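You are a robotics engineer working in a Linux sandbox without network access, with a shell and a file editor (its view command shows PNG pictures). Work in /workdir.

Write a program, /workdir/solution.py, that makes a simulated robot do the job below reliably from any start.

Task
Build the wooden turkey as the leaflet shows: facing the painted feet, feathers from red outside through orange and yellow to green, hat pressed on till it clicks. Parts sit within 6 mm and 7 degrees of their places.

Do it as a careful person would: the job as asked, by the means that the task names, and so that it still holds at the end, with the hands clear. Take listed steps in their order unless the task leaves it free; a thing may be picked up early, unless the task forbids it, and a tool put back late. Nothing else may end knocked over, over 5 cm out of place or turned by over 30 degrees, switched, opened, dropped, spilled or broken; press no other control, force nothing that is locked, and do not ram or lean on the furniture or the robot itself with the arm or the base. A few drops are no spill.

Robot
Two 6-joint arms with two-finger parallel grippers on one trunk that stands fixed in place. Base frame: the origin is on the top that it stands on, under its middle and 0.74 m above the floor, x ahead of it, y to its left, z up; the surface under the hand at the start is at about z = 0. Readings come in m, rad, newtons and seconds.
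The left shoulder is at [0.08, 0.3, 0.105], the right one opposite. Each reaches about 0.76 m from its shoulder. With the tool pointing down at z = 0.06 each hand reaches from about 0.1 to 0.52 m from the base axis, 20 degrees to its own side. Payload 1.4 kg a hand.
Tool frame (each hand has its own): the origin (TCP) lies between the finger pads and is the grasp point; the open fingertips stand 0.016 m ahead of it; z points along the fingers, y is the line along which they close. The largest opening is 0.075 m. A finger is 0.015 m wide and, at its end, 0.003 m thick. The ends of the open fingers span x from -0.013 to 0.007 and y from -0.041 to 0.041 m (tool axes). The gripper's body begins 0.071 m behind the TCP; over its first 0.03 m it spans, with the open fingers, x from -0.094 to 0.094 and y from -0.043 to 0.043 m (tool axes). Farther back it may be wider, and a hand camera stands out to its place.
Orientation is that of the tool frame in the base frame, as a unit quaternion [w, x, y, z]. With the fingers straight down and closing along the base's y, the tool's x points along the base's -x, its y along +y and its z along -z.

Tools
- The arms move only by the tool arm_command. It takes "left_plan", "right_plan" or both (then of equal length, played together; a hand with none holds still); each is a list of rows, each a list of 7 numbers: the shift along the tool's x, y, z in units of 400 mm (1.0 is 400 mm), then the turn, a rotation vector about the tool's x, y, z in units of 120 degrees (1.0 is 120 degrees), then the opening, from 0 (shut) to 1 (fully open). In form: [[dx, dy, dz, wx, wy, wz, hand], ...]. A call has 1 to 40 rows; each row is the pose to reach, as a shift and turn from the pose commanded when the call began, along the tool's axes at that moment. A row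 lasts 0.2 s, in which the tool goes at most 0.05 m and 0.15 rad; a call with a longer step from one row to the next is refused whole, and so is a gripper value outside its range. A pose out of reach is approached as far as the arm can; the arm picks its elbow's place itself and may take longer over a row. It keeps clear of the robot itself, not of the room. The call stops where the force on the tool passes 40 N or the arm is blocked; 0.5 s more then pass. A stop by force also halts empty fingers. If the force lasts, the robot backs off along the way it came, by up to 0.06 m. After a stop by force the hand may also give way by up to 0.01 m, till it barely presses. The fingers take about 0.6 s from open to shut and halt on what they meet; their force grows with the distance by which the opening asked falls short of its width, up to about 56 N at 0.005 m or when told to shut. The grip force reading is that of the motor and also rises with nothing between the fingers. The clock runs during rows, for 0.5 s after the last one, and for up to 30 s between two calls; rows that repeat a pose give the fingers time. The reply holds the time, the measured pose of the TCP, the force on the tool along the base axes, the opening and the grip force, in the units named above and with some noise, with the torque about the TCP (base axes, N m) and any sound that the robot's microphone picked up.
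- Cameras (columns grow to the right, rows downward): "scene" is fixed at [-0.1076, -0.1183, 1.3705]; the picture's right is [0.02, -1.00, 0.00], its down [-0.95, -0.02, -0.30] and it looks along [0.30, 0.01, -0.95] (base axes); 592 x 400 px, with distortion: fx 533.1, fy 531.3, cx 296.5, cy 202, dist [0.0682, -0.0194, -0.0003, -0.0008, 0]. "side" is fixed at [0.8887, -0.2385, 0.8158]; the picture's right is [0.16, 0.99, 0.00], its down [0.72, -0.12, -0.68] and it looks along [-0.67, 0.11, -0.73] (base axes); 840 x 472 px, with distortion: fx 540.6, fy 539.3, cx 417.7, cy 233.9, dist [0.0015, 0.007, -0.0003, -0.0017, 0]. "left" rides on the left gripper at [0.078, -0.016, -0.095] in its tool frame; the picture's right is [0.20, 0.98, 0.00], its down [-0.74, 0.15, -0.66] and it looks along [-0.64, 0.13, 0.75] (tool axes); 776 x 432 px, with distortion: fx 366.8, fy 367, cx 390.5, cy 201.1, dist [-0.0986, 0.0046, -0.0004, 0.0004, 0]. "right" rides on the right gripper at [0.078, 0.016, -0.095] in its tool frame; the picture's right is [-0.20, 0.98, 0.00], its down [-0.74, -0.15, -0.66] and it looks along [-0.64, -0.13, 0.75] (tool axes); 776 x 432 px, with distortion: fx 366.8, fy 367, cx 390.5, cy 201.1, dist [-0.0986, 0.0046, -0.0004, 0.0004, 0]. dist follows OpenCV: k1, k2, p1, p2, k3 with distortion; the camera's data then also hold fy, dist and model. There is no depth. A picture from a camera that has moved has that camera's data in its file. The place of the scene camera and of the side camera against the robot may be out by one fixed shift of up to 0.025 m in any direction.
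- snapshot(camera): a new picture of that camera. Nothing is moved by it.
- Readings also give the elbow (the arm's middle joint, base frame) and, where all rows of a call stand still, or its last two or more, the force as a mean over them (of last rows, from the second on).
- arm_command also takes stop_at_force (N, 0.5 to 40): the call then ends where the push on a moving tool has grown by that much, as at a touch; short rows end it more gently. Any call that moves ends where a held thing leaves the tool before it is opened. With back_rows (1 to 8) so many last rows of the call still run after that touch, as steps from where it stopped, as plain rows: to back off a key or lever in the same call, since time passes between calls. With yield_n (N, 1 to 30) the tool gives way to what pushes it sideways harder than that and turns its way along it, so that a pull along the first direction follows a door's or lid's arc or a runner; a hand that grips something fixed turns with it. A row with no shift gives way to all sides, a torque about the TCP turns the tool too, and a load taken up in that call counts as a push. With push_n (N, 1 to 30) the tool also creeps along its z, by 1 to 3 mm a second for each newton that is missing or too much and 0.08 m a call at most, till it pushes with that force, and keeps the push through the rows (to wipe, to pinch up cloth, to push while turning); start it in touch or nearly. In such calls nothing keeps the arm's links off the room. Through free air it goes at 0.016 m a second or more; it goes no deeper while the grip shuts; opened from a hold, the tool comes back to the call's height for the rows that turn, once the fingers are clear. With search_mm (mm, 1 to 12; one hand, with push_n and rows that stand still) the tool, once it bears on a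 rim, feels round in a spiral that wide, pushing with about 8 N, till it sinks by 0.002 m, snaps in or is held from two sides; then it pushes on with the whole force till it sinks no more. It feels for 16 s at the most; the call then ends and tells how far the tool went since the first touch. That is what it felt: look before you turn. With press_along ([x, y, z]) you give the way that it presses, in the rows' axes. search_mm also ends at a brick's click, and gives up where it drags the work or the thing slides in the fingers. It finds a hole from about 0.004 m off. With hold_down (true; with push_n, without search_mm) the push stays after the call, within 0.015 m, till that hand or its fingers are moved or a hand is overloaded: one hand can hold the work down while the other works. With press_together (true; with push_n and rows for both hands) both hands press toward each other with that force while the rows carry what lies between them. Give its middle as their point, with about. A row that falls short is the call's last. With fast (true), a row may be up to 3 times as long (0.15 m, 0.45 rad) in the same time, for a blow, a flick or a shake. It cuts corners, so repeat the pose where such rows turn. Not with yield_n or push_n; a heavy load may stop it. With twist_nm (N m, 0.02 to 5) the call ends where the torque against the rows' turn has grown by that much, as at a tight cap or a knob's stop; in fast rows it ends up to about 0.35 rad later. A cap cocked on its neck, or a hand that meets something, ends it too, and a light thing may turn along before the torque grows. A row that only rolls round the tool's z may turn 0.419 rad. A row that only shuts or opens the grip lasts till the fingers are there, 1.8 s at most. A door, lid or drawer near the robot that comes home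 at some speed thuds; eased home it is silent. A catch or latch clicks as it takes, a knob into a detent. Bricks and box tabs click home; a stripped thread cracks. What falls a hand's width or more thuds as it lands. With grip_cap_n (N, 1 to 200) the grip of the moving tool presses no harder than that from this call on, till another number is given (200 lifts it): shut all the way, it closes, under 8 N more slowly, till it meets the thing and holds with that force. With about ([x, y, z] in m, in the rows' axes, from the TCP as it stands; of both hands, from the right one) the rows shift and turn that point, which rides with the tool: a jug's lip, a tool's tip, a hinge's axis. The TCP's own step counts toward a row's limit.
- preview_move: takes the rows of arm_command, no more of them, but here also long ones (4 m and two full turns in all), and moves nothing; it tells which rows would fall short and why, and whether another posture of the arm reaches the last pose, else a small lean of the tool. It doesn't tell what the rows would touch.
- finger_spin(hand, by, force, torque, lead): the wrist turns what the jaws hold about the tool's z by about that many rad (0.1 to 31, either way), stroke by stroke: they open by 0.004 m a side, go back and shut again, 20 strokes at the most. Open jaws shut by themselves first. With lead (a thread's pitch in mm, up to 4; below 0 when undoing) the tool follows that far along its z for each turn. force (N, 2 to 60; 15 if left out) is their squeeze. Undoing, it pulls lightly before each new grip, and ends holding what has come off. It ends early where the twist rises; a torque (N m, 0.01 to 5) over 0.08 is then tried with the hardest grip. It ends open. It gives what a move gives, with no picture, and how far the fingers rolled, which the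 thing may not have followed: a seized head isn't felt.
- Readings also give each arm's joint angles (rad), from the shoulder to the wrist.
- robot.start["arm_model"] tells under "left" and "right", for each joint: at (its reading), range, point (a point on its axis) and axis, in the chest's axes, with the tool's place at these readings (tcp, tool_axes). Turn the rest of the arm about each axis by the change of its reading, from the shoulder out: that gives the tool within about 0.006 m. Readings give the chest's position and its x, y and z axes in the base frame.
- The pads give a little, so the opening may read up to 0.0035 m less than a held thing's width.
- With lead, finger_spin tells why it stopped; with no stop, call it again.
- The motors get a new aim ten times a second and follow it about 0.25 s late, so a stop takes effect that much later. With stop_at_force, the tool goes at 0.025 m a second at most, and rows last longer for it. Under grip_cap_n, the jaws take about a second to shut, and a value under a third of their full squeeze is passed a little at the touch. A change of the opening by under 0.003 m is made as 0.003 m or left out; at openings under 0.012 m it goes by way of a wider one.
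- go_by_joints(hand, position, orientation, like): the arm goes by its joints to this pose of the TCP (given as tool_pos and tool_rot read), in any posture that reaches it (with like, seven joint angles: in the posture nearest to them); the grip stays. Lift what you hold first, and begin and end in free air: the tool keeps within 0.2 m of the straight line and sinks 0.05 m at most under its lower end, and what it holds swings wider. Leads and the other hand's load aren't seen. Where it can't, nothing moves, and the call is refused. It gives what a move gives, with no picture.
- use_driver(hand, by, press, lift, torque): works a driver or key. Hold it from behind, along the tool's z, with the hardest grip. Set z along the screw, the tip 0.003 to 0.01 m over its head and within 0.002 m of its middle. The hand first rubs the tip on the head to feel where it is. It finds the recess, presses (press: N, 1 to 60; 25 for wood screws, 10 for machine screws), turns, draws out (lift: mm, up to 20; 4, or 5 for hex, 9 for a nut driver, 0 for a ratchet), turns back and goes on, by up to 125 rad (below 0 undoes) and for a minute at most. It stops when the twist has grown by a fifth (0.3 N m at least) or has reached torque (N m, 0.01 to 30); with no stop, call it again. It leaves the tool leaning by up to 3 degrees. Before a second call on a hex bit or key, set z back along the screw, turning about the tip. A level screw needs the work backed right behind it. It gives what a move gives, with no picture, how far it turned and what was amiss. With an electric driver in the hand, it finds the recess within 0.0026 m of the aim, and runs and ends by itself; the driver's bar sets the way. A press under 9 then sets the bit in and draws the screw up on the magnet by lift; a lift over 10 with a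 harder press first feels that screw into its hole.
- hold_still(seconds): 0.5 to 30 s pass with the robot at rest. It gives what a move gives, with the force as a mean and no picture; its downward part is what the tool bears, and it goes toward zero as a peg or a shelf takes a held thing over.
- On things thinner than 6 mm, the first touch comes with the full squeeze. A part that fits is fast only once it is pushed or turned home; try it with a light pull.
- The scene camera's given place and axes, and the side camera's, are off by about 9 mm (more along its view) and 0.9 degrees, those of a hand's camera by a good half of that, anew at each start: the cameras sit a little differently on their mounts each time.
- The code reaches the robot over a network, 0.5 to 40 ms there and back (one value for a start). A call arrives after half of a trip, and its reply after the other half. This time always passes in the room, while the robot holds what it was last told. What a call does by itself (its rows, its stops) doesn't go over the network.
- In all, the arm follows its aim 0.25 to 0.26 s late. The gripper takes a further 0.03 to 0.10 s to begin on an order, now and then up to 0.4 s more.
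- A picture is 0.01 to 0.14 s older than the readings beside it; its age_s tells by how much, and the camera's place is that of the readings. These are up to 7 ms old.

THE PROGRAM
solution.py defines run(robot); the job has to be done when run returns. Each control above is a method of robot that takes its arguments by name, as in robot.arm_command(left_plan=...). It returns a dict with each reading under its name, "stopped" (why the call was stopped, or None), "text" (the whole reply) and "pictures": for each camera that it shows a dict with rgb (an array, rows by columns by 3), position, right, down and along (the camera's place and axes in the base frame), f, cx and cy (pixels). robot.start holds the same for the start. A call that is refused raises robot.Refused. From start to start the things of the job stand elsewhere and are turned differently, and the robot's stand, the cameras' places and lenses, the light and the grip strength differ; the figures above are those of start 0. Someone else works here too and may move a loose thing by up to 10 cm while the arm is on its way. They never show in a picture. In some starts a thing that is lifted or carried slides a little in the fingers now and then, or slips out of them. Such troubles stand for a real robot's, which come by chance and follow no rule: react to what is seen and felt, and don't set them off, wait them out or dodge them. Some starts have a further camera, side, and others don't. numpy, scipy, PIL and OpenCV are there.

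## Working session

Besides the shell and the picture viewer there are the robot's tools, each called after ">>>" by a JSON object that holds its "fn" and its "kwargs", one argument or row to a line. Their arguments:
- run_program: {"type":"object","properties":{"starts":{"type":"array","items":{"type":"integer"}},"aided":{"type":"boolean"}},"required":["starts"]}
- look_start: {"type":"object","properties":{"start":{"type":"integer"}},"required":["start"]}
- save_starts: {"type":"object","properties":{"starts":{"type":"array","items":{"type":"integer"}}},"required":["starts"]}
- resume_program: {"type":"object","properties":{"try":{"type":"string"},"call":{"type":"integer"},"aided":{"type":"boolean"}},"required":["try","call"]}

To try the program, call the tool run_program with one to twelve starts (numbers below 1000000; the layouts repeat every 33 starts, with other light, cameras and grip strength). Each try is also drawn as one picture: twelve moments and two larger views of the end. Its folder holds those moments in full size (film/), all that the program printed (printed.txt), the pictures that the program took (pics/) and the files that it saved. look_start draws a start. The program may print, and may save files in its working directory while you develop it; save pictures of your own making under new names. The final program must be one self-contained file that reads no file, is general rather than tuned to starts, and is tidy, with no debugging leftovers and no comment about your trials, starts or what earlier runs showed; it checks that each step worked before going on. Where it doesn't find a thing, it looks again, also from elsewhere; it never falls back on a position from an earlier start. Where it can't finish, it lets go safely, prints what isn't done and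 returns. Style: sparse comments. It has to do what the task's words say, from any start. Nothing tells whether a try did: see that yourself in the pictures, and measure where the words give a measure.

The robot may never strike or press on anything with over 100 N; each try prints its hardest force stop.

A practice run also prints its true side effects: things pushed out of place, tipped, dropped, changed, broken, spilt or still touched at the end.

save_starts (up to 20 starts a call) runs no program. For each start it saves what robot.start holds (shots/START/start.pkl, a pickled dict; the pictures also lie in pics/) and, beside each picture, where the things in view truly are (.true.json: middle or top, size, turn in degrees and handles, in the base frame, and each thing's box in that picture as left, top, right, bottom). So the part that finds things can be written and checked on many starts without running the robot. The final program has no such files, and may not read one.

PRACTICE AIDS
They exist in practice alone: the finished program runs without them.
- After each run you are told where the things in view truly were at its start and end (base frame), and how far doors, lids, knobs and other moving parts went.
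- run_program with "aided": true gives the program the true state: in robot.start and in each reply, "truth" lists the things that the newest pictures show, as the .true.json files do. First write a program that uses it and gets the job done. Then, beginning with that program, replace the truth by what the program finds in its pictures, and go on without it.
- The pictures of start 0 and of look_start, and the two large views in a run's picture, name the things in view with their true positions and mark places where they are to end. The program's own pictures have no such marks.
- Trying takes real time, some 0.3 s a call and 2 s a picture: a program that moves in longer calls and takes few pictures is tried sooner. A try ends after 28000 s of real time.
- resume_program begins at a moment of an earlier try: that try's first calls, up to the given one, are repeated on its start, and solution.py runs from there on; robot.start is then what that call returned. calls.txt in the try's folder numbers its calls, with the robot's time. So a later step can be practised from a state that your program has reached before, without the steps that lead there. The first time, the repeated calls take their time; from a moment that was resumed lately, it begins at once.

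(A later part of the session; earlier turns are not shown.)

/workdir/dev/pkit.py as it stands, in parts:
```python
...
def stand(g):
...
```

```bash
cd /workdir; grep -E "SHOVE|FOUND body|MISHAP" runs/056_start27/log.txt | head -40; sed -n 330,498p src/k_job.py
```

```text
!!! MISHAP in survey the left arm cannot follow the way planned
  FOUND body in scene at [ 497.9 -684.5   52.9] z [ 0. -0.  1.] in None was None
  FOUND body in side at [ 513.6 -711.8   17.9] z [-0.1 -1.  -0. ] in None was [ 495.8 -685.    53. ]
!!! MISHAP call 108 no way is found to set in the body
    SHOVE right from [ 513.6 -705.7   18.1] way [-111.7  -18.7    0. ] tool [ 576.2 -715.7   39.2] z [ 5.  -6.  -6.3] to [ 446.2 -693.    17.9]
!!! MISHAP call 125 no way is found to set in the body
  FOUND body in scene at [ 401.5 -684.7   53. ] z [ 0. -0.  1.] in None was None
  FOUND body in right at [ 414.7 -712.    17.9] z [-0.3 -0.9  0. ] in None was [ 400.4 -685.1   53. ]
                 for k, a in zip(choice, tilt)]
        spots = FOOT[arm.hand][:2] + rng.uniform([0.15, -0.25], [0.42, 0.25], (count, 2))
        poses = np.array([shifted(lying(thing.shape, R), [*spot, 0.002]) for R, spot in zip(turns, spots)])
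        reached = np.flatnonzero(arm.solve(poses @ inv(thing.local))[1] > 0.25)
        space, actual = Space(self.world, arm.hand, alone=True), Grasp(inv(thing.local), arm.grasp.width, 0)
        for k in reached[np.argsort((tilt + 0.3 * choice)[reached])]:
            if clearance([(thing.shape, poses[k:k + 1], 0)], space.obstacles()[1:], 0.04)[0] < 0.04:
                continue
            for hold in holds(self.world, Site(thing, poses[k]), arm.hand, [actual]):
                if np.allclose(hold.turn, np.eye(4)):
                    self.make_way(arm.hand, hold.tool(poses[k]))
                    self.travel(arm.hand, self.angles_for(arm.hand, shifted(hold.tool(poses[k]), 0.03 * Z)))
                    self.slide(arm.hand, shifted(hold.tool(poses[k]), -0.003 * Z), pace=0.005, touching=True)
                    self.lose(arm)
                    self.way_out[arm.hand] = hold.opening, shifted(arm.pose(), hold.back)
                    self.back_out(arm.hand)
                    self.look_at(poses[k, :3, 3])
                    return
        raise Mishap(f"there is no place to put the {thing.name} down")

    # ---- the steps

    def lose(self, arm):
        thing, arm.held = arm.held, None
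        thing.mislay(thing.pose())

    def holder(self):
        return next((arm for arm in self.arms.values() if arm.held), None)

    def spares(self, step):
        self.world.sort_feathers()
        placed = [s.part() for s in self.steps]
        return [t for t in self.world.named(step.name) if t.known() and t not in placed]

    def fetch(self, step):
        """Find a part for the step and pick it up."""
        if not step.owner.known():
            self.hunt(step.owner.known, step.owner.middle())
        if not self.spares(step):
            lost = [t for t in self.world.named(step.name) if not t.known()]
            self.hunt(lambda: self.spares(step) or step.part(), (lost or [step.owner])[0].middle())
        for _ in range(4):
            self.confirm([t for t in self.spares(step) if not t.parent and t.looks < 2 or t.name == "head" and not t.face_votes], 1)
        if step.part():
            return
        if not step.owner.known() or not self.spares(step):
            step.failures += 3
            raise Mishap(f"the {step.name if step.owner.known() else step.owner.name} is not found")
        plan = step.route_from_rest(self.spares(step))
        if plan is None:
            self.confirm(self.spares(step) + [step.owner])
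            for thing in [t for t in self.spares(step) if not t.parent and step.failures][:1]:
                self.nudge(thing)
            raise Mishap(f"no way is found to set in the {step.name}")
        self.pick(plan.thing, plan.first)

    def carry_out(self, step):
        if self.holder() and (self.holder().held.name != step.name or step.part()):
            self.look_at(step.pose()[:3, 3], near=0.22)
            if self.done(step):
                return
            self.set_down(self.holder())
        if not self.holder() and not step.part():
            self.fetch(step)
        if self.holder() and not step.owner.known():
            self.hunt(step.owner.known, step.owner.middle())
        for _ in range(5):
            arm = self.holder()
            plan = arm and step.owner.known() and step.route_from_hand(arm)
            if not plan:
                break
            if plan.meetings:
                self.hand_over(arm.held, plan.meetings[0])
            else:
                self.seat(step, plan.last)
        if self.holder():
            self.set_down(self.holder())
        self.set_right(step)
        if not self.done(step):
            raise Mishap(f"the {step.name} is not in its place")

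    def recover(self, trouble):
        """Get the hands out of tight places and see how things stand."""
        for arm in self.arms.values():
            if arm.emptied():
                self.lose(arm)
        for arm in sorted(self.arms.values(), key=lambda a: bool(a.held)):
            self.back_out(arm.hand)
        if self.holder() and not isinstance(trouble, (NoWay, Barred)):
            self.measure_in_hand(self.holder())
        if self.doubted():
            for hand in HANDS:
                self.scan(self.look(hand))
        doubted = self.doubted()
        if doubted or not all(t.found for t in self.world.things):
            self.overview()
            self.confirm(doubted)
            self.verify()

    def doubted(self):
        return [t for t in self.world.known() if t.misses and not isinstance(t.parent, Arm)]

    def measure_in_hand(self, arm):
        """Show a part that may have slid in the fingers to the other hand's camera; put it down if it is not found."""
        thing, helper = arm.held, other_hand(arm.hand)
        self.park(arm.hand)
        self.visit(helper, self.viewpoint(helper, thing.middle(), 0.16, 0.3, lambda sight: 4 * np.abs(sight @ arm.pose()[:3, 1])))
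        for size in (1, 4, 10):
            thing.loosen(size * thing.leeway())
            across, along = self.sees(thing, [helper]), self.sees(thing, [arm.hand])
            if across or across is None and along is not False:
                return
        self.set_down(arm)

    def done(self, step):
        thing = step.part()
        return bool(thing) and (self.clicked if step.name == "hat" else thing.standout() < 0.004)

    def open_steps(self):
        return [s for s in self.steps if not self.done(s)]

    def build(self):
        """Work through the leaflet until a last look finds every part in its place."""
        step, upset = self.steps[0], None
        for _ in range(150):
            try:
                if upset:
                    self.recover(upset)
                upset = None
                if not self.open_steps():
                    self.confirm([s.part() for s in self.steps], 5)
                if not self.open_steps() or step.failures > TRIES_PER_STEP:
                    return
                step = self.open_steps()[0]
                self.carry_out(step)
            except Exception as trouble:
                print(f"{step.name}: {trouble}")
                self.world.failed_poses += self.trying * (4 if isinstance(trouble, Barred) else 1)
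                step.failures, upset, self.trying = step.failures + 1, trouble, []
                if step.failures > 2 * TRIES_PER_STEP:
                    return

    def finish(self):
        """Empty the hands, take them clear and tell what is not done."""
        for _ in range(3):
            try:
                for hand in HANDS:
                    self.back_out(hand)
                if self.holder():
                    self.set_down(self.holder())
                for hand in HANDS:
                    self.park(hand)
                for hand in HANDS:
                    self.withdraw(hand)
                break
            except Exception as trouble:
                print(f"clearing the hands: {trouble}")
        undone = [s.name for s in self.open_steps()]
        print("Not done: " + ", ".join(undone) if undone else "The turkey is built.")


def run(robot):
    builder = Builder(robot)
    try:
        builder.survey()
    except Exception as trouble:
        print(f"looking round: {trouble}")
    builder.build()
    builder.finish()
```

>>> {"fn": "run_program", "kwargs": {
  "starts": [97,98,91,92,93,94,95,96,55,56,57,106]
}}

```text
start 97: the simulator could not run this start; take another

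start 98: the simulator could not run this start; take another

start 91: the program ran to its end; ended at 814 s after 701 calls; force stops 0; side effects: none; picture: runs/057_start91/film.png
truly, at the start (base frame, m): turkey stand middle [0.409, 0.22, 0.013], turned 179.0 degrees; tail block middle [0.46, -0.031, 0.069], turned -79.0 degrees; turkey body middle [0.166, 0.206, 0.053], turned 124.0 degrees; turkey wing middle [0.31, -0.046, 0.032], turned 101.0 degrees; turkey wing middle [0.332, -0.153, 0.032], turned -79.0 degrees; turkey head middle [0.213, -0.13, 0.009], turned -112.0 degrees; red feather middle [0.225, 0.54, 0.076], turned -83.0 degrees; orange feather middle [0.305, 0.631, 0.076], turned -83.0 degrees; yellow feather middle [0.324, 0.47, 0.076], turned -83.0 degrees; green feather middle [0.219, 0.593, 0.076], turned -83.0 degrees; yellow feather middle [0.311, 0.577, 0.076], turned -83.0 degrees; orange feather middle [0.231, 0.486, 0.076], turned -83.0 degrees; red feather middle [0.317, 0.523, 0.076], turned -83.0 degrees; turkey hat middle [0.46, 0.397, 0.015], turned 5.0 degrees; parts holder middle [0.395, -0.085, 0.013], turned -79.0 degrees; turkey leaflet middle [0.676, 0.244, 0.133], turned -90.0 degrees
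truly, at the end (base frame, m): turkey stand middle [0.409, 0.22, 0.013], turned 179.0 degrees; tail block middle [0.408, 0.175, 0.069], turned -1.0 degrees; turkey body middle [0.41, 0.235, 0.065], turned 179.0 degrees; turkey wing middle [0.349, 0.236, 0.079], turned 179.0 degrees; turkey wing middle [0.47, 0.234, 0.079], turned -1.0 degrees; turkey head middle [0.41, 0.24, 0.148], turned 178.0 degrees; red feather middle [0.32, 0.177, 0.137], turned 179.0 degrees; orange feather middle [0.344, 0.176, 0.158], turned 179.0 degrees; yellow feather middle [0.443, 0.173, 0.172], turned 179.0 degrees; green feather middle [0.411, 0.174, 0.177], turned 179.0 degrees; yellow feather middle [0.373, 0.175, 0.172], turned 179.0 degrees; orange feather middle [0.472, 0.173, 0.158], turned 179.0 degrees; red feather middle [0.496, 0.172, 0.137], turned 179.0 degrees; turkey hat middle [0.409, 0.235, 0.205], turned 53.0 degrees; parts holder middle [0.395, -0.085, 0.013], turned -79.0 degrees
wing: the wing is not as it was thought to be
wing: the wing is not as it was thought to be
red: the left arm was stopped: stopped in row 24 (left hand): the held thing left the tool; the commanded pose is now the measured one
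The turkey is built.

start 92: the simulator could not run this start; take another

start 93: the program ran to its end; ended at 929 s after 821 calls; force stops 0; side effects: none; picture: runs/057_start93/film.png
truly, at the start (base frame, m): turkey stand middle [0.33, -0.217, 0.013], turned 170.0 degrees; tail block middle [0.419, -0.42, 0.069], turned -82.0 degrees; turkey body middle [0.507, -0.587, 0.053], turned 6.0 degrees; turkey wing middle [0.269, -0.427, 0.032], turned 98.0 degrees; turkey wing middle [0.284, -0.535, 0.032], turned -82.0 degrees; turkey head middle [0.059, -0.613, 0.009], turned -159.0 degrees; red feather middle [0.25, 0.066, 0.076], turned -55.0 degrees; orange feather middle [0.278, 0.184, 0.076], turned -55.0 degrees; yellow feather middle [0.37, 0.051, 0.076], turned -55.0 degrees; green feather middle [0.219, 0.111, 0.076], turned -55.0 degrees; yellow feather middle [0.308, 0.14, 0.076], turned -55.0 degrees; orange feather middle [0.281, 0.022, 0.076], turned -55.0 degrees; red feather middle [0.339, 0.096, 0.076], turned -55.0 degrees; turkey hat middle [0.165, -0.281, 0.015], turned -51.0 degrees; parts holder middle [0.351, -0.47, 0.013], turned -82.0 degrees; feather holder middle [0.285, 0.09, 0.011], turned -55.0 degrees
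truly, at the end (base frame, m): turkey stand middle [0.33, -0.217, 0.013], turned 170.0 degrees; tail block middle [0.322, -0.261, 0.069], turned -10.0 degrees; turkey body middle [0.332, -0.202, 0.065], turned -9.0 degrees; turkey wing middle [0.273, -0.193, 0.079], turned 171.0 degrees; turkey wing middle [0.392, -0.211, 0.079], turned -9.0 degrees; turkey head middle [0.333, -0.197, 0.148], turned 171.0 degrees; red feather middle [0.409, -0.275, 0.137], turned 170.0 degrees; orange feather middle [0.259, -0.25, 0.158], turned 170.0 degrees; yellow feather middle [0.356, -0.267, 0.172], turned 170.0 degrees; green feather middle [0.322, -0.261, 0.177], turned 170.0 degrees; yellow feather middle [0.288, -0.253, 0.172], turned 170.0 degrees; orange feather middle [0.385, -0.272, 0.158], turned 170.0 degrees; red feather middle [0.235, -0.246, 0.137], turned 170.0 degrees; turkey hat middle [0.332, -0.202, 0.205], turned 20.0 degrees; feather holder middle [0.285, 0.091, 0.011], turned -55.0 degrees
The turkey is built.

start 94: the program ran to its end; ended at 792 s after 752 calls; force stops 0; side effects: none; picture: runs/057_start94/film.png
truly, at the start (base frame, m): turkey stand middle [0.325, -0.18, 0.013], turned -178.0 degrees; tail block middle [0.461, -0.475, 0.069], turned -95.0 degrees; turkey body middle [0.166, -0.481, 0.053], turned -47.0 degrees; turkey wing middle [0.313, -0.448, 0.032], turned 85.0 degrees; turkey wing middle [0.304, -0.557, 0.032], turned -95.0 degrees; turkey head middle [0.203, -0.627, 0.009], turned -94.0 degrees; red feather middle [0.245, 0.137, 0.076], turned -94.0 degrees; orange feather middle [0.34, 0.212, 0.076], turned -94.0 degrees; yellow feather middle [0.329, 0.051, 0.076], turned -94.0 degrees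; green feather middle [0.248, 0.191, 0.076], turned -94.0 degrees; yellow feather middle [0.336, 0.158, 0.076], turned -94.0 degrees; orange feather middle [0.241, 0.084, 0.076], turned -94.0 degrees; red feather middle [0.333, 0.105, 0.076], turned -94.0 degrees; turkey hat middle [0.48, 0.095, 0.015], turned 80.0 degrees; turkey leaflet middle [0.614, -0.257, 0.133], turned -89.0 degrees; feather holder middle [0.287, 0.135, 0.011], turned -94.0 degrees
truly, at the end (base frame, m): turkey stand middle [0.325, -0.18, 0.013], turned -178.0 degrees; tail block middle [0.326, -0.225, 0.069], turned 2.0 degrees; turkey body middle [0.325, -0.165, 0.065], turned 2.0 degrees; turkey wing middle [0.265, -0.167, 0.079], turned -178.0 degrees; turkey wing middle [0.385, -0.163, 0.079], turned 2.0 degrees; turkey head middle [0.325, -0.161, 0.148], turned -178.0 degrees; red feather middle [0.238, -0.228, 0.137], turned -178.0 degrees; orange feather middle [0.262, -0.227, 0.158], turned -178.0 degrees; yellow feather middle [0.361, -0.224, 0.172], turned -178.0 degrees; green feather middle [0.327, -0.226, 0.177], turned -178.0 degrees; yellow feather middle [0.292, -0.227, 0.172], turned -178.0 degrees; orange feather middle [0.39, -0.223, 0.158], turned -178.0 degrees; red feather middle [0.414, -0.223, 0.137], turned -178.0 degrees; turkey hat middle [0.325, -0.166, 0.205], turned 82.0 degrees; feather holder middle [0.288, 0.136, 0.011], turned -94.0 degrees
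The turkey is built.

start 95: the program ran to its end; ended at 980 s after 850 calls; force stops 0; side effects: none; picture: runs/057_start95/film.png
truly, at the start (base frame, m): turkey stand middle [0.324, 0.271, 0.013], turned 88.0 degrees; tail block middle [0.395, 0.02, 0.069], turned -90.0 degrees; turkey body middle [0.338, -0.193, 0.053], turned -66.0 degrees; turkey wing middle [0.245, 0.035, 0.032], turned 90.0 degrees; turkey wing middle [0.245, -0.075, 0.032], turned -90.0 degrees; turkey head middle [0.019, 0.131, 0.009], turned 12.0 degrees; red feather middle [0.245, 0.574, 0.076], turned -94.0 degrees; orange feather middle [0.341, 0.648, 0.076], turned -94.0 degrees; yellow feather middle [0.329, 0.486, 0.076], turned -94.0 degrees; green feather middle [0.249, 0.627, 0.076], turned -94.0 degrees; yellow feather middle [0.337, 0.594, 0.076], turned -94.0 degrees; orange feather middle [0.242, 0.52, 0.076], turned -94.0 degrees; red feather middle [0.333, 0.54, 0.076], turned -94.0 degrees; turkey hat middle [0.424, 0.59, 0.015], turned -34.0 degrees; turkey leaflet middle [0.615, 0.306, 0.133], turned -89.0 degrees; parts holder middle [0.32, -0.02, 0.013], turned -90.0 degrees
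truly, at the end (base frame, m): turkey stand middle [0.324, 0.271, 0.013], turned 88.0 degrees; tail block middle [0.28, 0.274, 0.069], turned -92.0 degrees; turkey body middle [0.339, 0.271, 0.065], turned -92.0 degrees; turkey wing middle [0.337, 0.211, 0.079], turned -92.0 degrees; turkey wing middle [0.341, 0.331, 0.079], turned 88.0 degrees; turkey head middle [0.344, 0.271, 0.148], turned 88.0 degrees; red feather middle [0.273, 0.186, 0.137], turned -92.0 degrees; orange feather middle [0.281, 0.338, 0.158], turned -92.0 degrees; yellow feather middle [0.278, 0.309, 0.172], turned -92.0 degrees; green feather middle [0.28, 0.274, 0.177], turned -91.0 degrees; yellow feather middle [0.275, 0.239, 0.172], turned -92.0 degrees; orange feather middle [0.274, 0.21, 0.158], turned -92.0 degrees; red feather middle [0.282, 0.362, 0.137], turned -92.0 degrees; turkey hat middle [0.339, 0.271, 0.205], turned -142.0 degrees; parts holder middle [0.32, -0.02, 0.013], turned -90.0 degrees
The turkey is built.

start 96: the program ran to its end; ended at 912 s after 846 calls; force stops 0; side effects: none; picture: runs/057_start96/film.png
truly, at the start (base frame, m): turkey stand middle [0.233, 0.039, 0.013], turned 22.0 degrees; tail block middle [0.35, -0.32, 0.069], turned -122.0 degrees; turkey body middle [0.167, -0.224, 0.053], turned -136.0 degrees; turkey wing middle [0.23, -0.228, 0.032], turned 58.0 degrees; turkey wing middle [0.173, -0.321, 0.032], turned -122.0 degrees; turkey head middle [0.56, -0.333, 0.009], turned -155.0 degrees; red feather middle [0.364, 0.29, 0.076], turned -94.0 degrees; orange feather middle [0.46, 0.364, 0.076], turned -94.0 degrees; yellow feather middle [0.448, 0.202, 0.076], turned -94.0 degrees; green feather middle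 [0.368, 0.343, 0.076], turned -94.0 degrees; yellow feather middle [0.456, 0.31, 0.076], turned -94.0 degrees; orange feather middle [0.36, 0.236, 0.076], turned -94.0 degrees; red feather middle [0.454, 0.254, 0.076], turned -94.0 degrees; turkey hat middle [0.213, 0.325, 0.015], turned -177.0 degrees; feather holder middle [0.406, 0.287, 0.011], turned -94.0 degrees; parts holder middle [0.265, -0.314, 0.013], turned -122.0 degrees
truly, at the end (base frame, m): turkey stand middle [0.233, 0.039, 0.013], turned 22.0 degrees; tail block middle [0.216, 0.081, 0.069], turned -158.0 degrees; turkey body middle [0.239, 0.026, 0.065], turned 23.0 degrees; turkey wing middle [0.294, 0.05, 0.079], turned 23.0 degrees; turkey wing middle [0.183, 0.002, 0.079], turned -157.0 degrees; turkey head middle [0.24, 0.021, 0.148], turned 23.0 degrees; red feather middle [0.134, 0.047, 0.137], turned 22.0 degrees; orange feather middle [0.274, 0.107, 0.158], turned -158.0 degrees; yellow feather middle [0.248, 0.095, 0.172], turned -158.0 degrees; green feather middle [0.216, 0.081, 0.177], turned -157.0 degrees; yellow feather middle [0.184, 0.068, 0.172], turned -158.0 degrees; orange feather middle [0.156, 0.058, 0.158], turned -158.0 degrees; red feather middle [0.297, 0.114, 0.137], turned -158.0 degrees; turkey hat middle [0.238, 0.026, 0.205], turned 69.0 degrees; parts holder middle [0.265, -0.314, 0.013], turned -122.0 degrees; feather holder middle [0.407, 0.286, 0.011], turned -94.0 degrees
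The turkey is built.

start 55: the program ran to its end; ended at 986 s after 883 calls; force stops 0; side effects: none; picture: runs/057_start55/film.png
truly, at the start (base frame, m): turkey stand middle [0.324, -0.143, 0.013], turned -81.0 degrees; tail block middle [0.339, -0.437, 0.069], turned -69.0 degrees; turkey body middle [0.517, -0.573, 0.053], turned -90.0 degrees; turkey wing middle [0.194, -0.476, 0.032], turned 111.0 degrees; turkey wing middle [0.233, -0.578, 0.032], turned -69.0 degrees; turkey head middle [0.338, -0.317, 0.009], turned -79.0 degrees; red feather middle [0.249, 0.184, 0.076], turned -112.0 degrees; orange feather middle [0.363, 0.225, 0.076], turned -112.0 degrees; yellow feather middle [0.302, 0.075, 0.076], turned -112.0 degrees; green feather middle [0.271, 0.234, 0.076], turned -112.0 degrees; yellow feather middle [0.343, 0.175, 0.076], turned -112.0 degrees; orange feather middle [0.229, 0.134, 0.076], turned -112.0 degrees; red feather middle [0.322, 0.125, 0.076], turned -112.0 degrees; turkey hat middle [0.082, -0.146, 0.015], turned 118.0 degrees; feather holder middle [0.288, 0.168, 0.011], turned -112.0 degrees; parts holder middle [0.283, -0.501, 0.013], turned -69.0 degrees
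truly, at the end (base frame, m): turkey stand middle [0.324, -0.143, 0.013], turned -81.0 degrees; tail block middle [0.369, -0.137, 0.069], turned 99.0 degrees; turkey body middle [0.309, -0.145, 0.065], turned 98.0 degrees; turkey wing middle [0.301, -0.086, 0.079], turned 98.0 degrees; turkey wing middle [0.317, -0.205, 0.079], turned -82.0 degrees; turkey head middle [0.302, -0.146, 0.148], turned -82.0 degrees; red feather middle [0.383, -0.224, 0.137], turned 99.0 degrees; orange feather middle [0.359, -0.074, 0.158], turned 99.0 degrees; yellow feather middle [0.374, -0.171, 0.172], turned 99.0 degrees; green feather middle [0.367, -0.137, 0.177], turned -82.0 degrees; yellow feather middle [0.362, -0.103, 0.172], turned -81.0 degrees; orange feather middle [0.378, -0.2, 0.158], turned -81.0 degrees; red feather middle [0.355, -0.05, 0.137], turned -81.0 degrees; turkey hat middle [0.305, -0.146, 0.205], turned 170.0 degrees; feather holder middle [0.288, 0.168, 0.011], turned -112.0 degrees; parts holder middle [0.284, -0.501, 0.013], turned -69.0 degrees
hat: the right arm cannot follow the way planned
hat: the right arm was stopped: out of reach
The turkey is built.

start 56: the program ran to its end; ended at 901 s after 770 calls; force stops 0; side effects: none; picture: runs/057_start56/film.png
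truly, at the start (base frame, m): turkey stand middle [0.319, -0.166, 0.013], turned 166.0 degrees; tail block middle [0.444, -0.527, 0.069], turned -107.0 degrees; turkey body middle [0.365, -0.706, 0.054], turned 71.0 degrees; turkey wing middle [0.305, -0.468, 0.032], turned 73.0 degrees; turkey wing middle [0.272, -0.572, 0.032], turned -107.0 degrees; turkey head middle [0.169, -0.559, 0.009], turned -113.0 degrees; red feather middle [0.317, 0.059, 0.076], turned -52.0 degrees; orange feather middle [0.339, 0.178, 0.076], turned -52.0 degrees; yellow feather middle [0.438, 0.05, 0.076], turned -52.0 degrees; green feather middle [0.284, 0.101, 0.076], turned -52.0 degrees; yellow feather middle [0.372, 0.135, 0.076], turned -52.0 degrees; orange feather middle [0.35, 0.016, 0.076], turned -52.0 degrees; red feather middle [0.405, 0.092, 0.076], turned -52.0 degrees; turkey hat middle [0.134, -0.36, 0.015], turned 98.0 degrees; turkey leaflet middle [0.621, -0.263, 0.133], turned -90.0 degrees; feather holder middle [0.351, 0.085, 0.011], turned -52.0 degrees
truly, at the end (base frame, m): turkey stand middle [0.319, -0.166, 0.013], turned 166.0 degrees; tail block middle [0.308, -0.21, 0.069], turned -14.0 degrees; turkey body middle [0.323, -0.151, 0.065], turned 167.0 degrees; turkey wing middle [0.264, -0.137, 0.079], turned 167.0 degrees; turkey wing middle [0.381, -0.165, 0.079], turned -13.0 degrees; turkey head middle [0.324, -0.146, 0.148], turned 167.0 degrees; red feather middle [0.394, -0.229, 0.137], turned 166.0 degrees; orange feather middle [0.246, -0.194, 0.158], turned 166.0 degrees; yellow feather middle [0.342, -0.217, 0.172], turned 166.0 degrees; green feather middle [0.308, -0.21, 0.177], turned 167.0 degrees; yellow feather middle [0.275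, -0.199, 0.172], turned 166.0 degrees; orange feather middle [0.371, -0.224, 0.158], turned 166.0 degrees; red feather middle [0.223, -0.189, 0.137], turned 166.0 degrees; turkey hat middle [0.323, -0.151, 0.205], turned -89.0 degrees; feather holder middle [0.352, 0.086, 0.011], turned -52.0 degrees
hat: the hat does not sit in the fingers as it should
The turkey is built.

start 57: the program ran to its end; ended at 850 s after 740 calls; force stops 0; side effects: none; picture: runs/057_start57/film.png
truly, at the start (base frame, m): turkey stand middle [0.306, -0.242, 0.013], turned -90.0 degrees; tail block middle [0.392, -0.464, 0.069], turned -91.0 degrees; turkey body middle [0.161, -0.518, 0.053], turned 75.0 degrees; turkey wing middle [0.243, -0.447, 0.032], turned 89.0 degrees; turkey wing middle [0.241, -0.556, 0.032], turned -91.0 degrees; turkey head middle [0.495, -0.515, 0.009], turned -164.0 degrees; red feather middle [0.207, 0.065, 0.076], turned -83.0 degrees; orange feather middle [0.286, 0.156, 0.076], turned -83.0 degrees; yellow feather middle [0.306, -0.005, 0.076], turned -83.0 degrees; green feather middle [0.2, 0.119, 0.076], turned -83.0 degrees; yellow feather middle [0.293, 0.103, 0.076], turned -83.0 degrees; orange feather middle [0.213, 0.011, 0.076], turned -83.0 degrees; red feather middle [0.299, 0.049, 0.076], turned -83.0 degrees; turkey hat middle [0.125, -0.091, 0.015], turned 48.0 degrees; turkey leaflet middle [0.579, -0.17, 0.133], turned -82.0 degrees; parts holder middle [0.317, -0.503, 0.013], turned -91.0 degrees
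truly, at the end (base frame, m): turkey stand middle [0.306, -0.242, 0.013], turned -90.0 degrees; tail block middle [0.351, -0.242, 0.069], turned 90.0 degrees; turkey body middle [0.291, -0.242, 0.065], turned -91.0 degrees; turkey wing middle [0.292, -0.182, 0.079], turned 89.0 degrees; turkey wing middle [0.291, -0.303, 0.079], turned -91.0 degrees; turkey head middle [0.286, -0.242, 0.148], turned -91.0 degrees; red feather middle [0.351, -0.33, 0.137], turned -90.0 degrees; orange feather middle [0.351, -0.178, 0.158], turned -90.0 degrees; yellow feather middle [0.349, -0.208, 0.172], turned -90.0 degrees; green feather middle [0.352, -0.242, 0.177], turned -91.0 degrees; yellow feather middle [0.351, -0.277, 0.172], turned -90.0 degrees; orange feather middle [0.352, -0.306, 0.158], turned -90.0 degrees; red feather middle [0.351, -0.154, 0.137], turned -90.0 degrees; turkey hat middle [0.291, -0.242, 0.205], turned -71.0 degrees; feather holder middle [0.249, 0.071, 0.011], turned -83.0 degrees
The turkey is built.

start 106: the simulator could not run this start; take another
```

>>> {"fn": "run_program", "kwargs": {
  "starts": [130,131,125,158,162,165,166,167]
}}

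```text
start 130: the simulator could not run this start; take another

start 131: the simulator could not run this start; take another

start 125: the simulator could not run this start; take another

start 158: the simulator could not run this start; take another

start 162: the program ran to its end; ended at 911 s after 864 calls; force stops 0; side effects: none; picture: runs/058_start162/film.png
truly, at the start (base frame, m): turkey stand middle [0.233, 0.039, 0.013], turned 22.0 degrees; tail block middle [0.35, -0.32, 0.069], turned -122.0 degrees; turkey body middle [0.167, -0.224, 0.053], turned -136.0 degrees; turkey wing middle [0.23, -0.228, 0.032], turned 58.0 degrees; turkey wing middle [0.173, -0.321, 0.032], turned -122.0 degrees; turkey head middle [0.56, -0.333, 0.009], turned -155.0 degrees; red feather middle [0.364, 0.29, 0.076], turned -94.0 degrees; orange feather middle [0.46, 0.364, 0.076], turned -94.0 degrees; yellow feather middle [0.448, 0.202, 0.076], turned -94.0 degrees; green feather middle [0.368, 0.343, 0.076], turned -94.0 degrees; yellow feather middle [0.456, 0.31, 0.076], turned -94.0 degrees; orange feather middle [0.36, 0.236, 0.076], turned -94.0 degrees; red feather middle [0.452, 0.261, 0.076], turned -94.0 degrees; turkey hat middle [0.213, 0.325, 0.015], turned -177.0 degrees; feather holder middle [0.406, 0.287, 0.011], turned -94.0 degrees; parts holder middle [0.265, -0.314, 0.013], turned -122.0 degrees
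truly, at the end (base frame, m): turkey stand middle [0.233, 0.039, 0.013], turned 22.0 degrees; tail block middle [0.216, 0.081, 0.069], turned -158.0 degrees; turkey body middle [0.239, 0.025, 0.065], turned 23.0 degrees; turkey wing middle [0.294, 0.05, 0.079], turned 23.0 degrees; turkey wing middle [0.183, 0.002, 0.079], turned -157.0 degrees; turkey head middle [0.241, 0.021, 0.148], turned 24.0 degrees; red feather middle [0.134, 0.048, 0.137], turned -158.0 degrees; orange feather middle [0.274, 0.108, 0.158], turned -158.0 degrees; yellow feather middle [0.248, 0.095, 0.172], turned -158.0 degrees; green feather middle [0.215, 0.081, 0.177], turned -156.0 degrees; yellow feather middle [0.183, 0.07, 0.172], turned -158.0 degrees; orange feather middle [0.156, 0.058, 0.158], turned 22.0 degrees; red feather middle [0.297, 0.115, 0.137], turned -158.0 degrees; turkey hat middle [0.239, 0.026, 0.205], turned 63.0 degrees; parts holder middle [0.265, -0.314, 0.013], turned -122.0 degrees; feather holder middle [0.407, 0.287, 0.011], turned -94.0 degrees
The turkey is built.

start 165: the program ran to its end; ended at 813 s after 735 calls; force stops 0; side effects: none; picture: runs/058_start165/film.png
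truly, at the start (base frame, m): turkey stand middle [0.328, -0.109, 0.013], turned 173.0 degrees; tail block middle [0.464, -0.456, 0.069], turned -95.0 degrees; turkey body middle [0.202, -0.429, 0.053], turned 127.0 degrees; turkey wing middle [0.316, -0.429, 0.032], turned 85.0 degrees; turkey wing middle [0.306, -0.537, 0.032], turned -95.0 degrees; turkey head middle [0.15, -0.488, 0.009], turned 29.0 degrees; red feather middle [0.235, 0.199, 0.076], turned -117.0 degrees; orange feather middle [0.351, 0.231, 0.076], turned -117.0 degrees; yellow feather middle [0.279, 0.086, 0.076], turned -117.0 degrees; green feather middle [0.253, 0.244, 0.076], turned -117.0 degrees; yellow feather middle [0.327, 0.183, 0.076], turned -117.0 degrees; orange feather middle [0.21, 0.151, 0.076], turned -117.0 degrees; red feather middle [0.303, 0.134, 0.076], turned -117.0 degrees; turkey hat middle [0.17, -0.149, 0.015], turned 123.0 degrees; feather holder middle [0.272, 0.18, 0.011], turned -117.0 degrees; parts holder middle [0.386, -0.49, 0.013], turned -95.0 degrees
truly, at the end (base frame, m): turkey stand middle [0.328, -0.109, 0.013], turned 173.0 degrees; tail block middle [0.323, -0.153, 0.069], turned -7.0 degrees; turkey body middle [0.33, -0.094, 0.065], turned 172.0 degrees; turkey wing middle [0.27, -0.087, 0.079], turned 172.0 degrees; turkey wing middle [0.39, -0.102, 0.079], turned -8.0 degrees; turkey head middle [0.33, -0.09, 0.148], turned 172.0 degrees; red feather middle [0.41, -0.164, 0.137], turned 173.0 degrees; orange feather middle [0.259, -0.145, 0.158], turned 173.0 degrees; yellow feather middle [0.357, -0.157, 0.172], turned 173.0 degrees; green feather middle [0.322, -0.154, 0.177], turned 173.0 degrees; yellow feather middle [0.288,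 -0.149, 0.172], turned 173.0 degrees; orange feather middle [0.386, -0.161, 0.158], turned 173.0 degrees; red feather middle [0.235, -0.143, 0.137], turned 173.0 degrees; turkey hat middle [0.33, -0.094, 0.205], turned 37.0 degrees; feather holder middle [0.273, 0.18, 0.011], turned -117.0 degrees; parts holder middle [0.386, -0.49, 0.013], turned -95.0 degrees
head: the head or its place has shifted
The turkey is built.

start 166: the program ran to its end; ended at 983 s after 821 calls; force stops 0; side effects: none; picture: runs/058_start166/film.png
truly, at the start (base frame, m): turkey stand middle [0.401, -0.164, 0.013], turned -68.0 degrees; tail block middle [0.513, -0.422, 0.069], turned -92.0 degrees; turkey body middle [0.181, -0.414, 0.053], turned -77.0 degrees; turkey wing middle [0.364, -0.404, 0.032], turned 88.0 degrees; turkey wing middle [0.361, -0.513, 0.032], turned -92.0 degrees; turkey head middle [0.199, -0.618, 0.009], turned 40.0 degrees; red feather middle [0.239, 0.088, 0.076], turned -76.0 degrees; orange feather middle [0.307, 0.188, 0.076], turned -76.0 degrees; yellow feather middle [0.345, 0.031, 0.076], turned -76.0 degrees; green feather middle [0.226, 0.141, 0.076], turned -76.0 degrees; yellow feather middle [0.32, 0.136, 0.076], turned -76.0 degrees; orange feather middle [0.251, 0.036, 0.076], turned -76.0 degrees; red feather middle [0.332, 0.084, 0.076], turned -76.0 degrees; turkey hat middle [0.155, -0.222, 0.015], turned -73.0 degrees; parts holder middle [0.437, -0.46, 0.013], turned -92.0 degrees; feather holder middle [0.28, 0.098, 0.011], turned -76.0 degrees
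truly, at the end (base frame, m): turkey stand middle [0.401, -0.164, 0.013], turned -68.0 degrees; tail block middle [0.443, -0.147, 0.069], turned 112.0 degrees; turkey body middle [0.387, -0.169, 0.065], turned 112.0 degrees; turkey wing middle [0.364, -0.113, 0.079], turned 112.0 degrees; turkey wing middle [0.409, -0.225, 0.079], turned -68.0 degrees; turkey head middle [0.383, -0.171, 0.148], turned -68.0 degrees; red feather middle [0.41, -0.066, 0.137], turned 112.0 degrees; orange feather middle [0.467, -0.206, 0.158], turned -68.0 degrees; yellow feather middle [0.456, -0.18, 0.172], turned -68.0 degrees; green feather middle [0.443, -0.148, 0.177], turned -69.0 degrees; yellow feather middle [0.43, -0.115, 0.172], turned -68.0 degrees; orange feather middle [0.418, -0.088, 0.158], turned -68.0 degrees; red feather middle [0.476, -0.229, 0.137], turned -68.0 degrees; turkey hat middle [0.387, -0.169, 0.205], turned -121.0 degrees; feather holder middle [0.28, 0.099, 0.011], turned -76.0 degrees; parts holder middle [0.437, -0.46, 0.013], turned -92.0 degrees
body: the right arm was stopped: stopped in row 16 (right hand): the held thing left the tool; the commanded pose is now the measured one
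The turkey is built.

start 167: the program ran to its end; ended at 837 s after 783 calls; force stops 0; side effects: none; picture: runs/058_start167/film.png
truly, at the start (base frame, m): turkey stand middle [0.367, -0.119, 0.013], turned 2.0 degrees; tail block middle [0.445, -0.33, 0.069], turned -90.0 degrees; turkey body middle [0.21, -0.353, 0.053], turned 57.0 degrees; turkey wing middle [0.295, -0.316, 0.032], turned 90.0 degrees; turkey wing middle [0.295, -0.425, 0.032], turned -90.0 degrees; turkey head middle [0.247, -0.545, 0.009], turned -109.0 degrees; red feather middle [0.346, 0.281, 0.076], turned -97.0 degrees; orange feather middle [0.446, 0.35, 0.076], turned -97.0 degrees; yellow feather middle [0.426, 0.189, 0.076], turned -97.0 degrees; green feather middle [0.353, 0.334, 0.076], turned -97.0 degrees; yellow feather middle [0.439, 0.296, 0.076], turned -97.0 degrees; orange feather middle [0.34, 0.227, 0.076], turned -97.0 degrees; red feather middle [0.433, 0.248, 0.076], turned -97.0 degrees; turkey hat middle [0.288, 0.04, 0.015], turned -156.0 degrees; feather holder middle [0.388, 0.275, 0.011], turned -97.0 degrees; parts holder middle [0.37, -0.37, 0.013], turned -90.0 degrees
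truly, at the end (base frame, m): turkey stand middle [0.367, -0.119, 0.013], turned 2.0 degrees; tail block middle [0.366, -0.074, 0.069], turned 2.0 degrees; turkey body middle [0.367, -0.134, 0.065], turned 2.0 degrees; turkey wing middle [0.307, -0.136, 0.079], turned -178.0 degrees; turkey wing middle [0.428, -0.133, 0.079], turned 2.0 degrees; turkey head middle [0.367, -0.139, 0.148], turned 2.0 degrees; red feather middle [0.277, -0.076, 0.137], turned -178.0 degrees; orange feather middle [0.429, -0.072, 0.158], turned -178.0 degrees; yellow feather middle [0.331, -0.075, 0.172], turned -178.0 degrees; green feather middle [0.365, -0.073, 0.177], turned -178.0 degrees; yellow feather middle [0.4, -0.073, 0.172], turned -178.0 degrees; orange feather middle [0.302, -0.077, 0.158], turned -178.0 degrees; red feather middle [0.454, -0.071, 0.137], turned -178.0 degrees; turkey hat middle [0.367, -0.134, 0.205], turned 159.0 degrees; parts holder middle [0.37, -0.37, 0.013], turned -90.0 degrees; feather holder middle [0.389, 0.276, 0.011], turned -97.0 degrees
The turkey is built.
```

View /workdir/runs/057_start55/film.png

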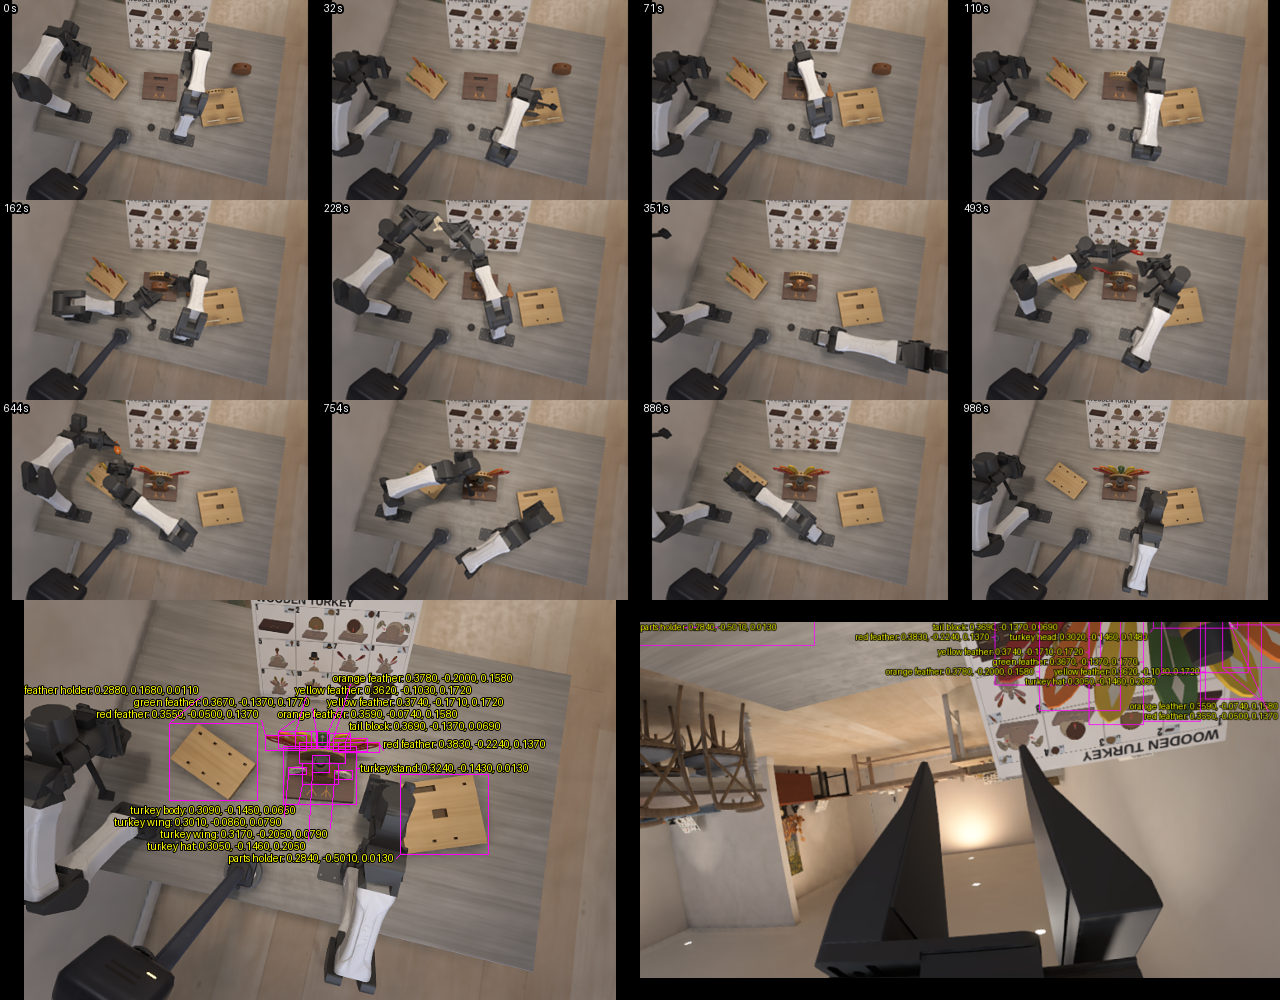

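```bash
cd /workdir; ls runs/057_start91 | head -20; cat > /tmp/chk.py <<'E'
import numpy as np
# stand(x,y,turn) tail body wing wing head red orange yellow green yellow orange red hat : (x,y,z,turn) in mm/deg
D={
91:[(409,220,13,179),(408,175,69,-1),(410,235,65,179),(349,236,79,179),(470,234,79,-1),(410,240,148,178),(320,177,137,179),(344,176,158,179),(443,173,172,179),(411,174,177,179),(373,175,172,179),(472,173,158,179),(496,172,137,179),(409,235,205,0)],
93:[(330,-217,13,170),(322,-261,69,-10),(332,-202,65,-9),(273,-193,79,171),(392,-211,79,-9),(333,-197,148,171),(409,-275,137,170),(259,-250,158,170),(356,-267,172,170),(322,-261,177,170),(288,-253,172,170),(385,-272,158,170),(235,-246,137,170),(332,-202,205,0)],
94:[(325,-180,13,-178),(326,-225,69,2),(325,-165,65,2),(265,-167,79,-178),(385,-163,79,2),(325,-161,148,-178),(238,-228,137,-178),(262,-227,158,-178),(361,-224,172,-178),(327,-226,177,-178),(292,-227,172,-178),(390,-223,158,-178),(414,-223,137,-178),(325,-166,205,0)],
95:[(324,271,13,88),(280,274,69,-92),(339,271,65,-92),(337,211,79,-92),(341,331,79,88),(344,271,148,88),(273,186,137,-92),(281,338,158,-92),(278,309,172,-92),(280,274,177,-91),(275,239,172,-92),(274,210,158,-92),(282,362,137,-92),(339,271,205,0)],
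96:[(233,39,13,22),(216,81,69,-158),(239,26,65,23),(294,50,79,23),(183,2,79,-157),(240,21,148,23),(134,47,137,22),(274,107,158,-158),(248,95,172,-158),(216,81,177,-157),(184,68,172,-158),(156,58,158,-158),(297,114,137,-158),(238,26,205,0)],
55:[(324,-143,13,-81),(369,-137,69,99),(309,-145,65,98),(301,-86,79,98),(317,-205,79,-82),(302,-146,148,-82),(383,-224,137,99),(359,-74,158,99),(374,-171,172,99),(367,-137,177,-82),(362,-103,172,-81),(378,-200,158,-81),(355,-50,137,-81),(305,-146,205,0)],
56:[(319,-166,13,166),(308,-210,69,-14),(323,-151,65,167),(264,-137,79,167),(381,-165,79,-13),(324,-146,148,167),(394,-229,137,166),(246,-194,158,166),(342,-217,172,166),(308,-210,177,167),(275,-199,172,166),(371,-224,158,166),(223,-189,137,166),(323,-151,205,0)],
57:[(306,-242,13,-90),(351,-242,69,90),(291,-242,65,-91),(292,-182,79,89),(291,-303,79,-91),(286,-242,148,-91),(351,-330,137,-90),(351,-178,158,-90),(349,-208,172,-90),(352,-242,177,-91),(351,-277,172,-90),(352,-306,158,-90),(351,-154,137,-90),(291,-242,205,0)],
162:[(233,39,13,22),(216,81,69,-158),(239,25,65,23),(294,50,79,23),(183,2,79,-157),(241,21,148,24),(134,48,137,-158),(274,108,158,-158),(248,95,172,-158),(215,81,177,-156),(183,70,172,-158),(156,58,158,22),(297,115,137,-158),(239,26,205,0)],
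165:[(328,-109,13,173),(323,-153,69,-7),(330,-94,65,172),(270,-87,79,172),(390,-102,79,-8),(330,-90,148,172),(410,-164,137,173),(259,-145,158,173),(357,-157,172,173),(322,-154,177,173),(288,-149,172,173),(386,-161,158,173),(235,-143,137,173),(330,-94,205,0)],
166:[(401,-164,13,-68),(443,-147,69,112),(387,-169,65,112),(364,-113,79,112),(409,-225,79,-68),(383,-171,148,-68),(410,-66,137,112),(467,-206,158,-68),(456,-180,172,-68),(443,-148,177,-69),(430,-115,172,-68),(418,-88,158,-68),(476,-229,137,-68),(387,-169,205,0)],
167:[(367,-119,13,2),(366,-74,69,2),(367,-134,65,2),(307,-136,79,-178),(428,-133,79,2),(367,-139,148,2),(277,-76,137,-178),(429,-72,158,-178),(331,-75,172,-178),(365,-73,177,-178),(400,-73,172,-178),(302,-77,158,-178),(454,-71,137,-178),(367,-134,205,0)]}
N=['tail','body','wing','wing','head','red','orange','yellow','green','yellow','orange','red','hat']
nom=dict(tail=(0,45,69),body=(0,-15,65),wing=(60.3,-15,79),head=(0,-19.7,148),red=(88,45,137),orange=(64,45,158),yellow=(34.7,45,172),green=(0,45,177),hat=(0,-15,205))
for s,v in D.items():
    a=np.radians(v[0][3]); R=np.array([[np.cos(a),np.sin(a)],[-np.sin(a),np.cos(a)]]); e=[];t=[];sides={}
    for n,p in zip(N,v[1:]):
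        q=R@(np.array(p[:2])-v[0][:2]); sides.setdefault(n,[]).append(np.sign(q[0]))
        e.append(np.linalg.norm(np.array([abs(q[0]),q[1],p[2]])-nom[n])); m=360 if n=='head' else 180
        t.append(0 if n=='hat' else abs((p[3]-v[0][3]+m/2)%m-m/2))
    print(s,'worst %.1f mm (%s), %d deg'%(max(e),N[int(np.argmax(e))],max(t)),'pairs opposite',all(sum(x)==0 for x in sides.values() if len(x)==2))
E
python /tmp/chk.py; for r in runs/057_start* runs/058_start*; do [ -f $r/calls.txt ] && echo $r clicks $(grep -c -i click $r/calls.txt) thuds $(grep -c -i thud $r/calls.txt); done; head -5 runs/057_start91/calls.txt
```

```text
calls.txt
film
film.png
pics
printed.txt
solution.py
91 worst 3.0 mm (green), 1 deg pairs opposite True
93 worst 2.3 mm (yellow), 1 deg pairs opposite True
94 worst 1.2 mm (red), 0 deg pairs opposite True
95 worst 3.3 mm (red), 1 deg pairs opposite True
96 worst 2.7 mm (orange), 1 deg pairs opposite True
55 worst 4.2 mm (hat), 1 deg pairs opposite True
56 worst 2.3 mm (yellow), 1 deg pairs opposite True
57 worst 2.1 mm (yellow), 1 deg pairs opposite True
162 worst 3.6 mm (orange), 2 deg pairs opposite True
165 worst 0.9 mm (yellow), 1 deg pairs opposite True
166 worst 0.9 mm (green), 1 deg pairs opposite True
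167 worst 1.2 mm (red), 0 deg pairs opposite True
runs/057_start55 clicks 0 thuds 0
runs/057_start56 clicks 0 thuds 0
runs/057_start57 clicks 0 thuds 0
runs/057_start91 clicks 0 thuds 0
runs/057_start93 clicks 0 thuds 0
runs/057_start94 clicks 0 thuds 0
runs/057_start95 clicks 0 thuds 0
runs/057_start96 clicks 0 thuds 0
runs/058_start162 clicks 0 thuds 0
runs/058_start165 clicks 0 thuds 0
runs/058_start166 clicks 0 thuds 0
runs/058_start167 clicks 0 thuds 0
1 1.0 s go_by_joints
2 1.1 s preview_move
3 3.8 s arm_command
4 4.6 s go_by_joints
5 4.6 s preview_move
```

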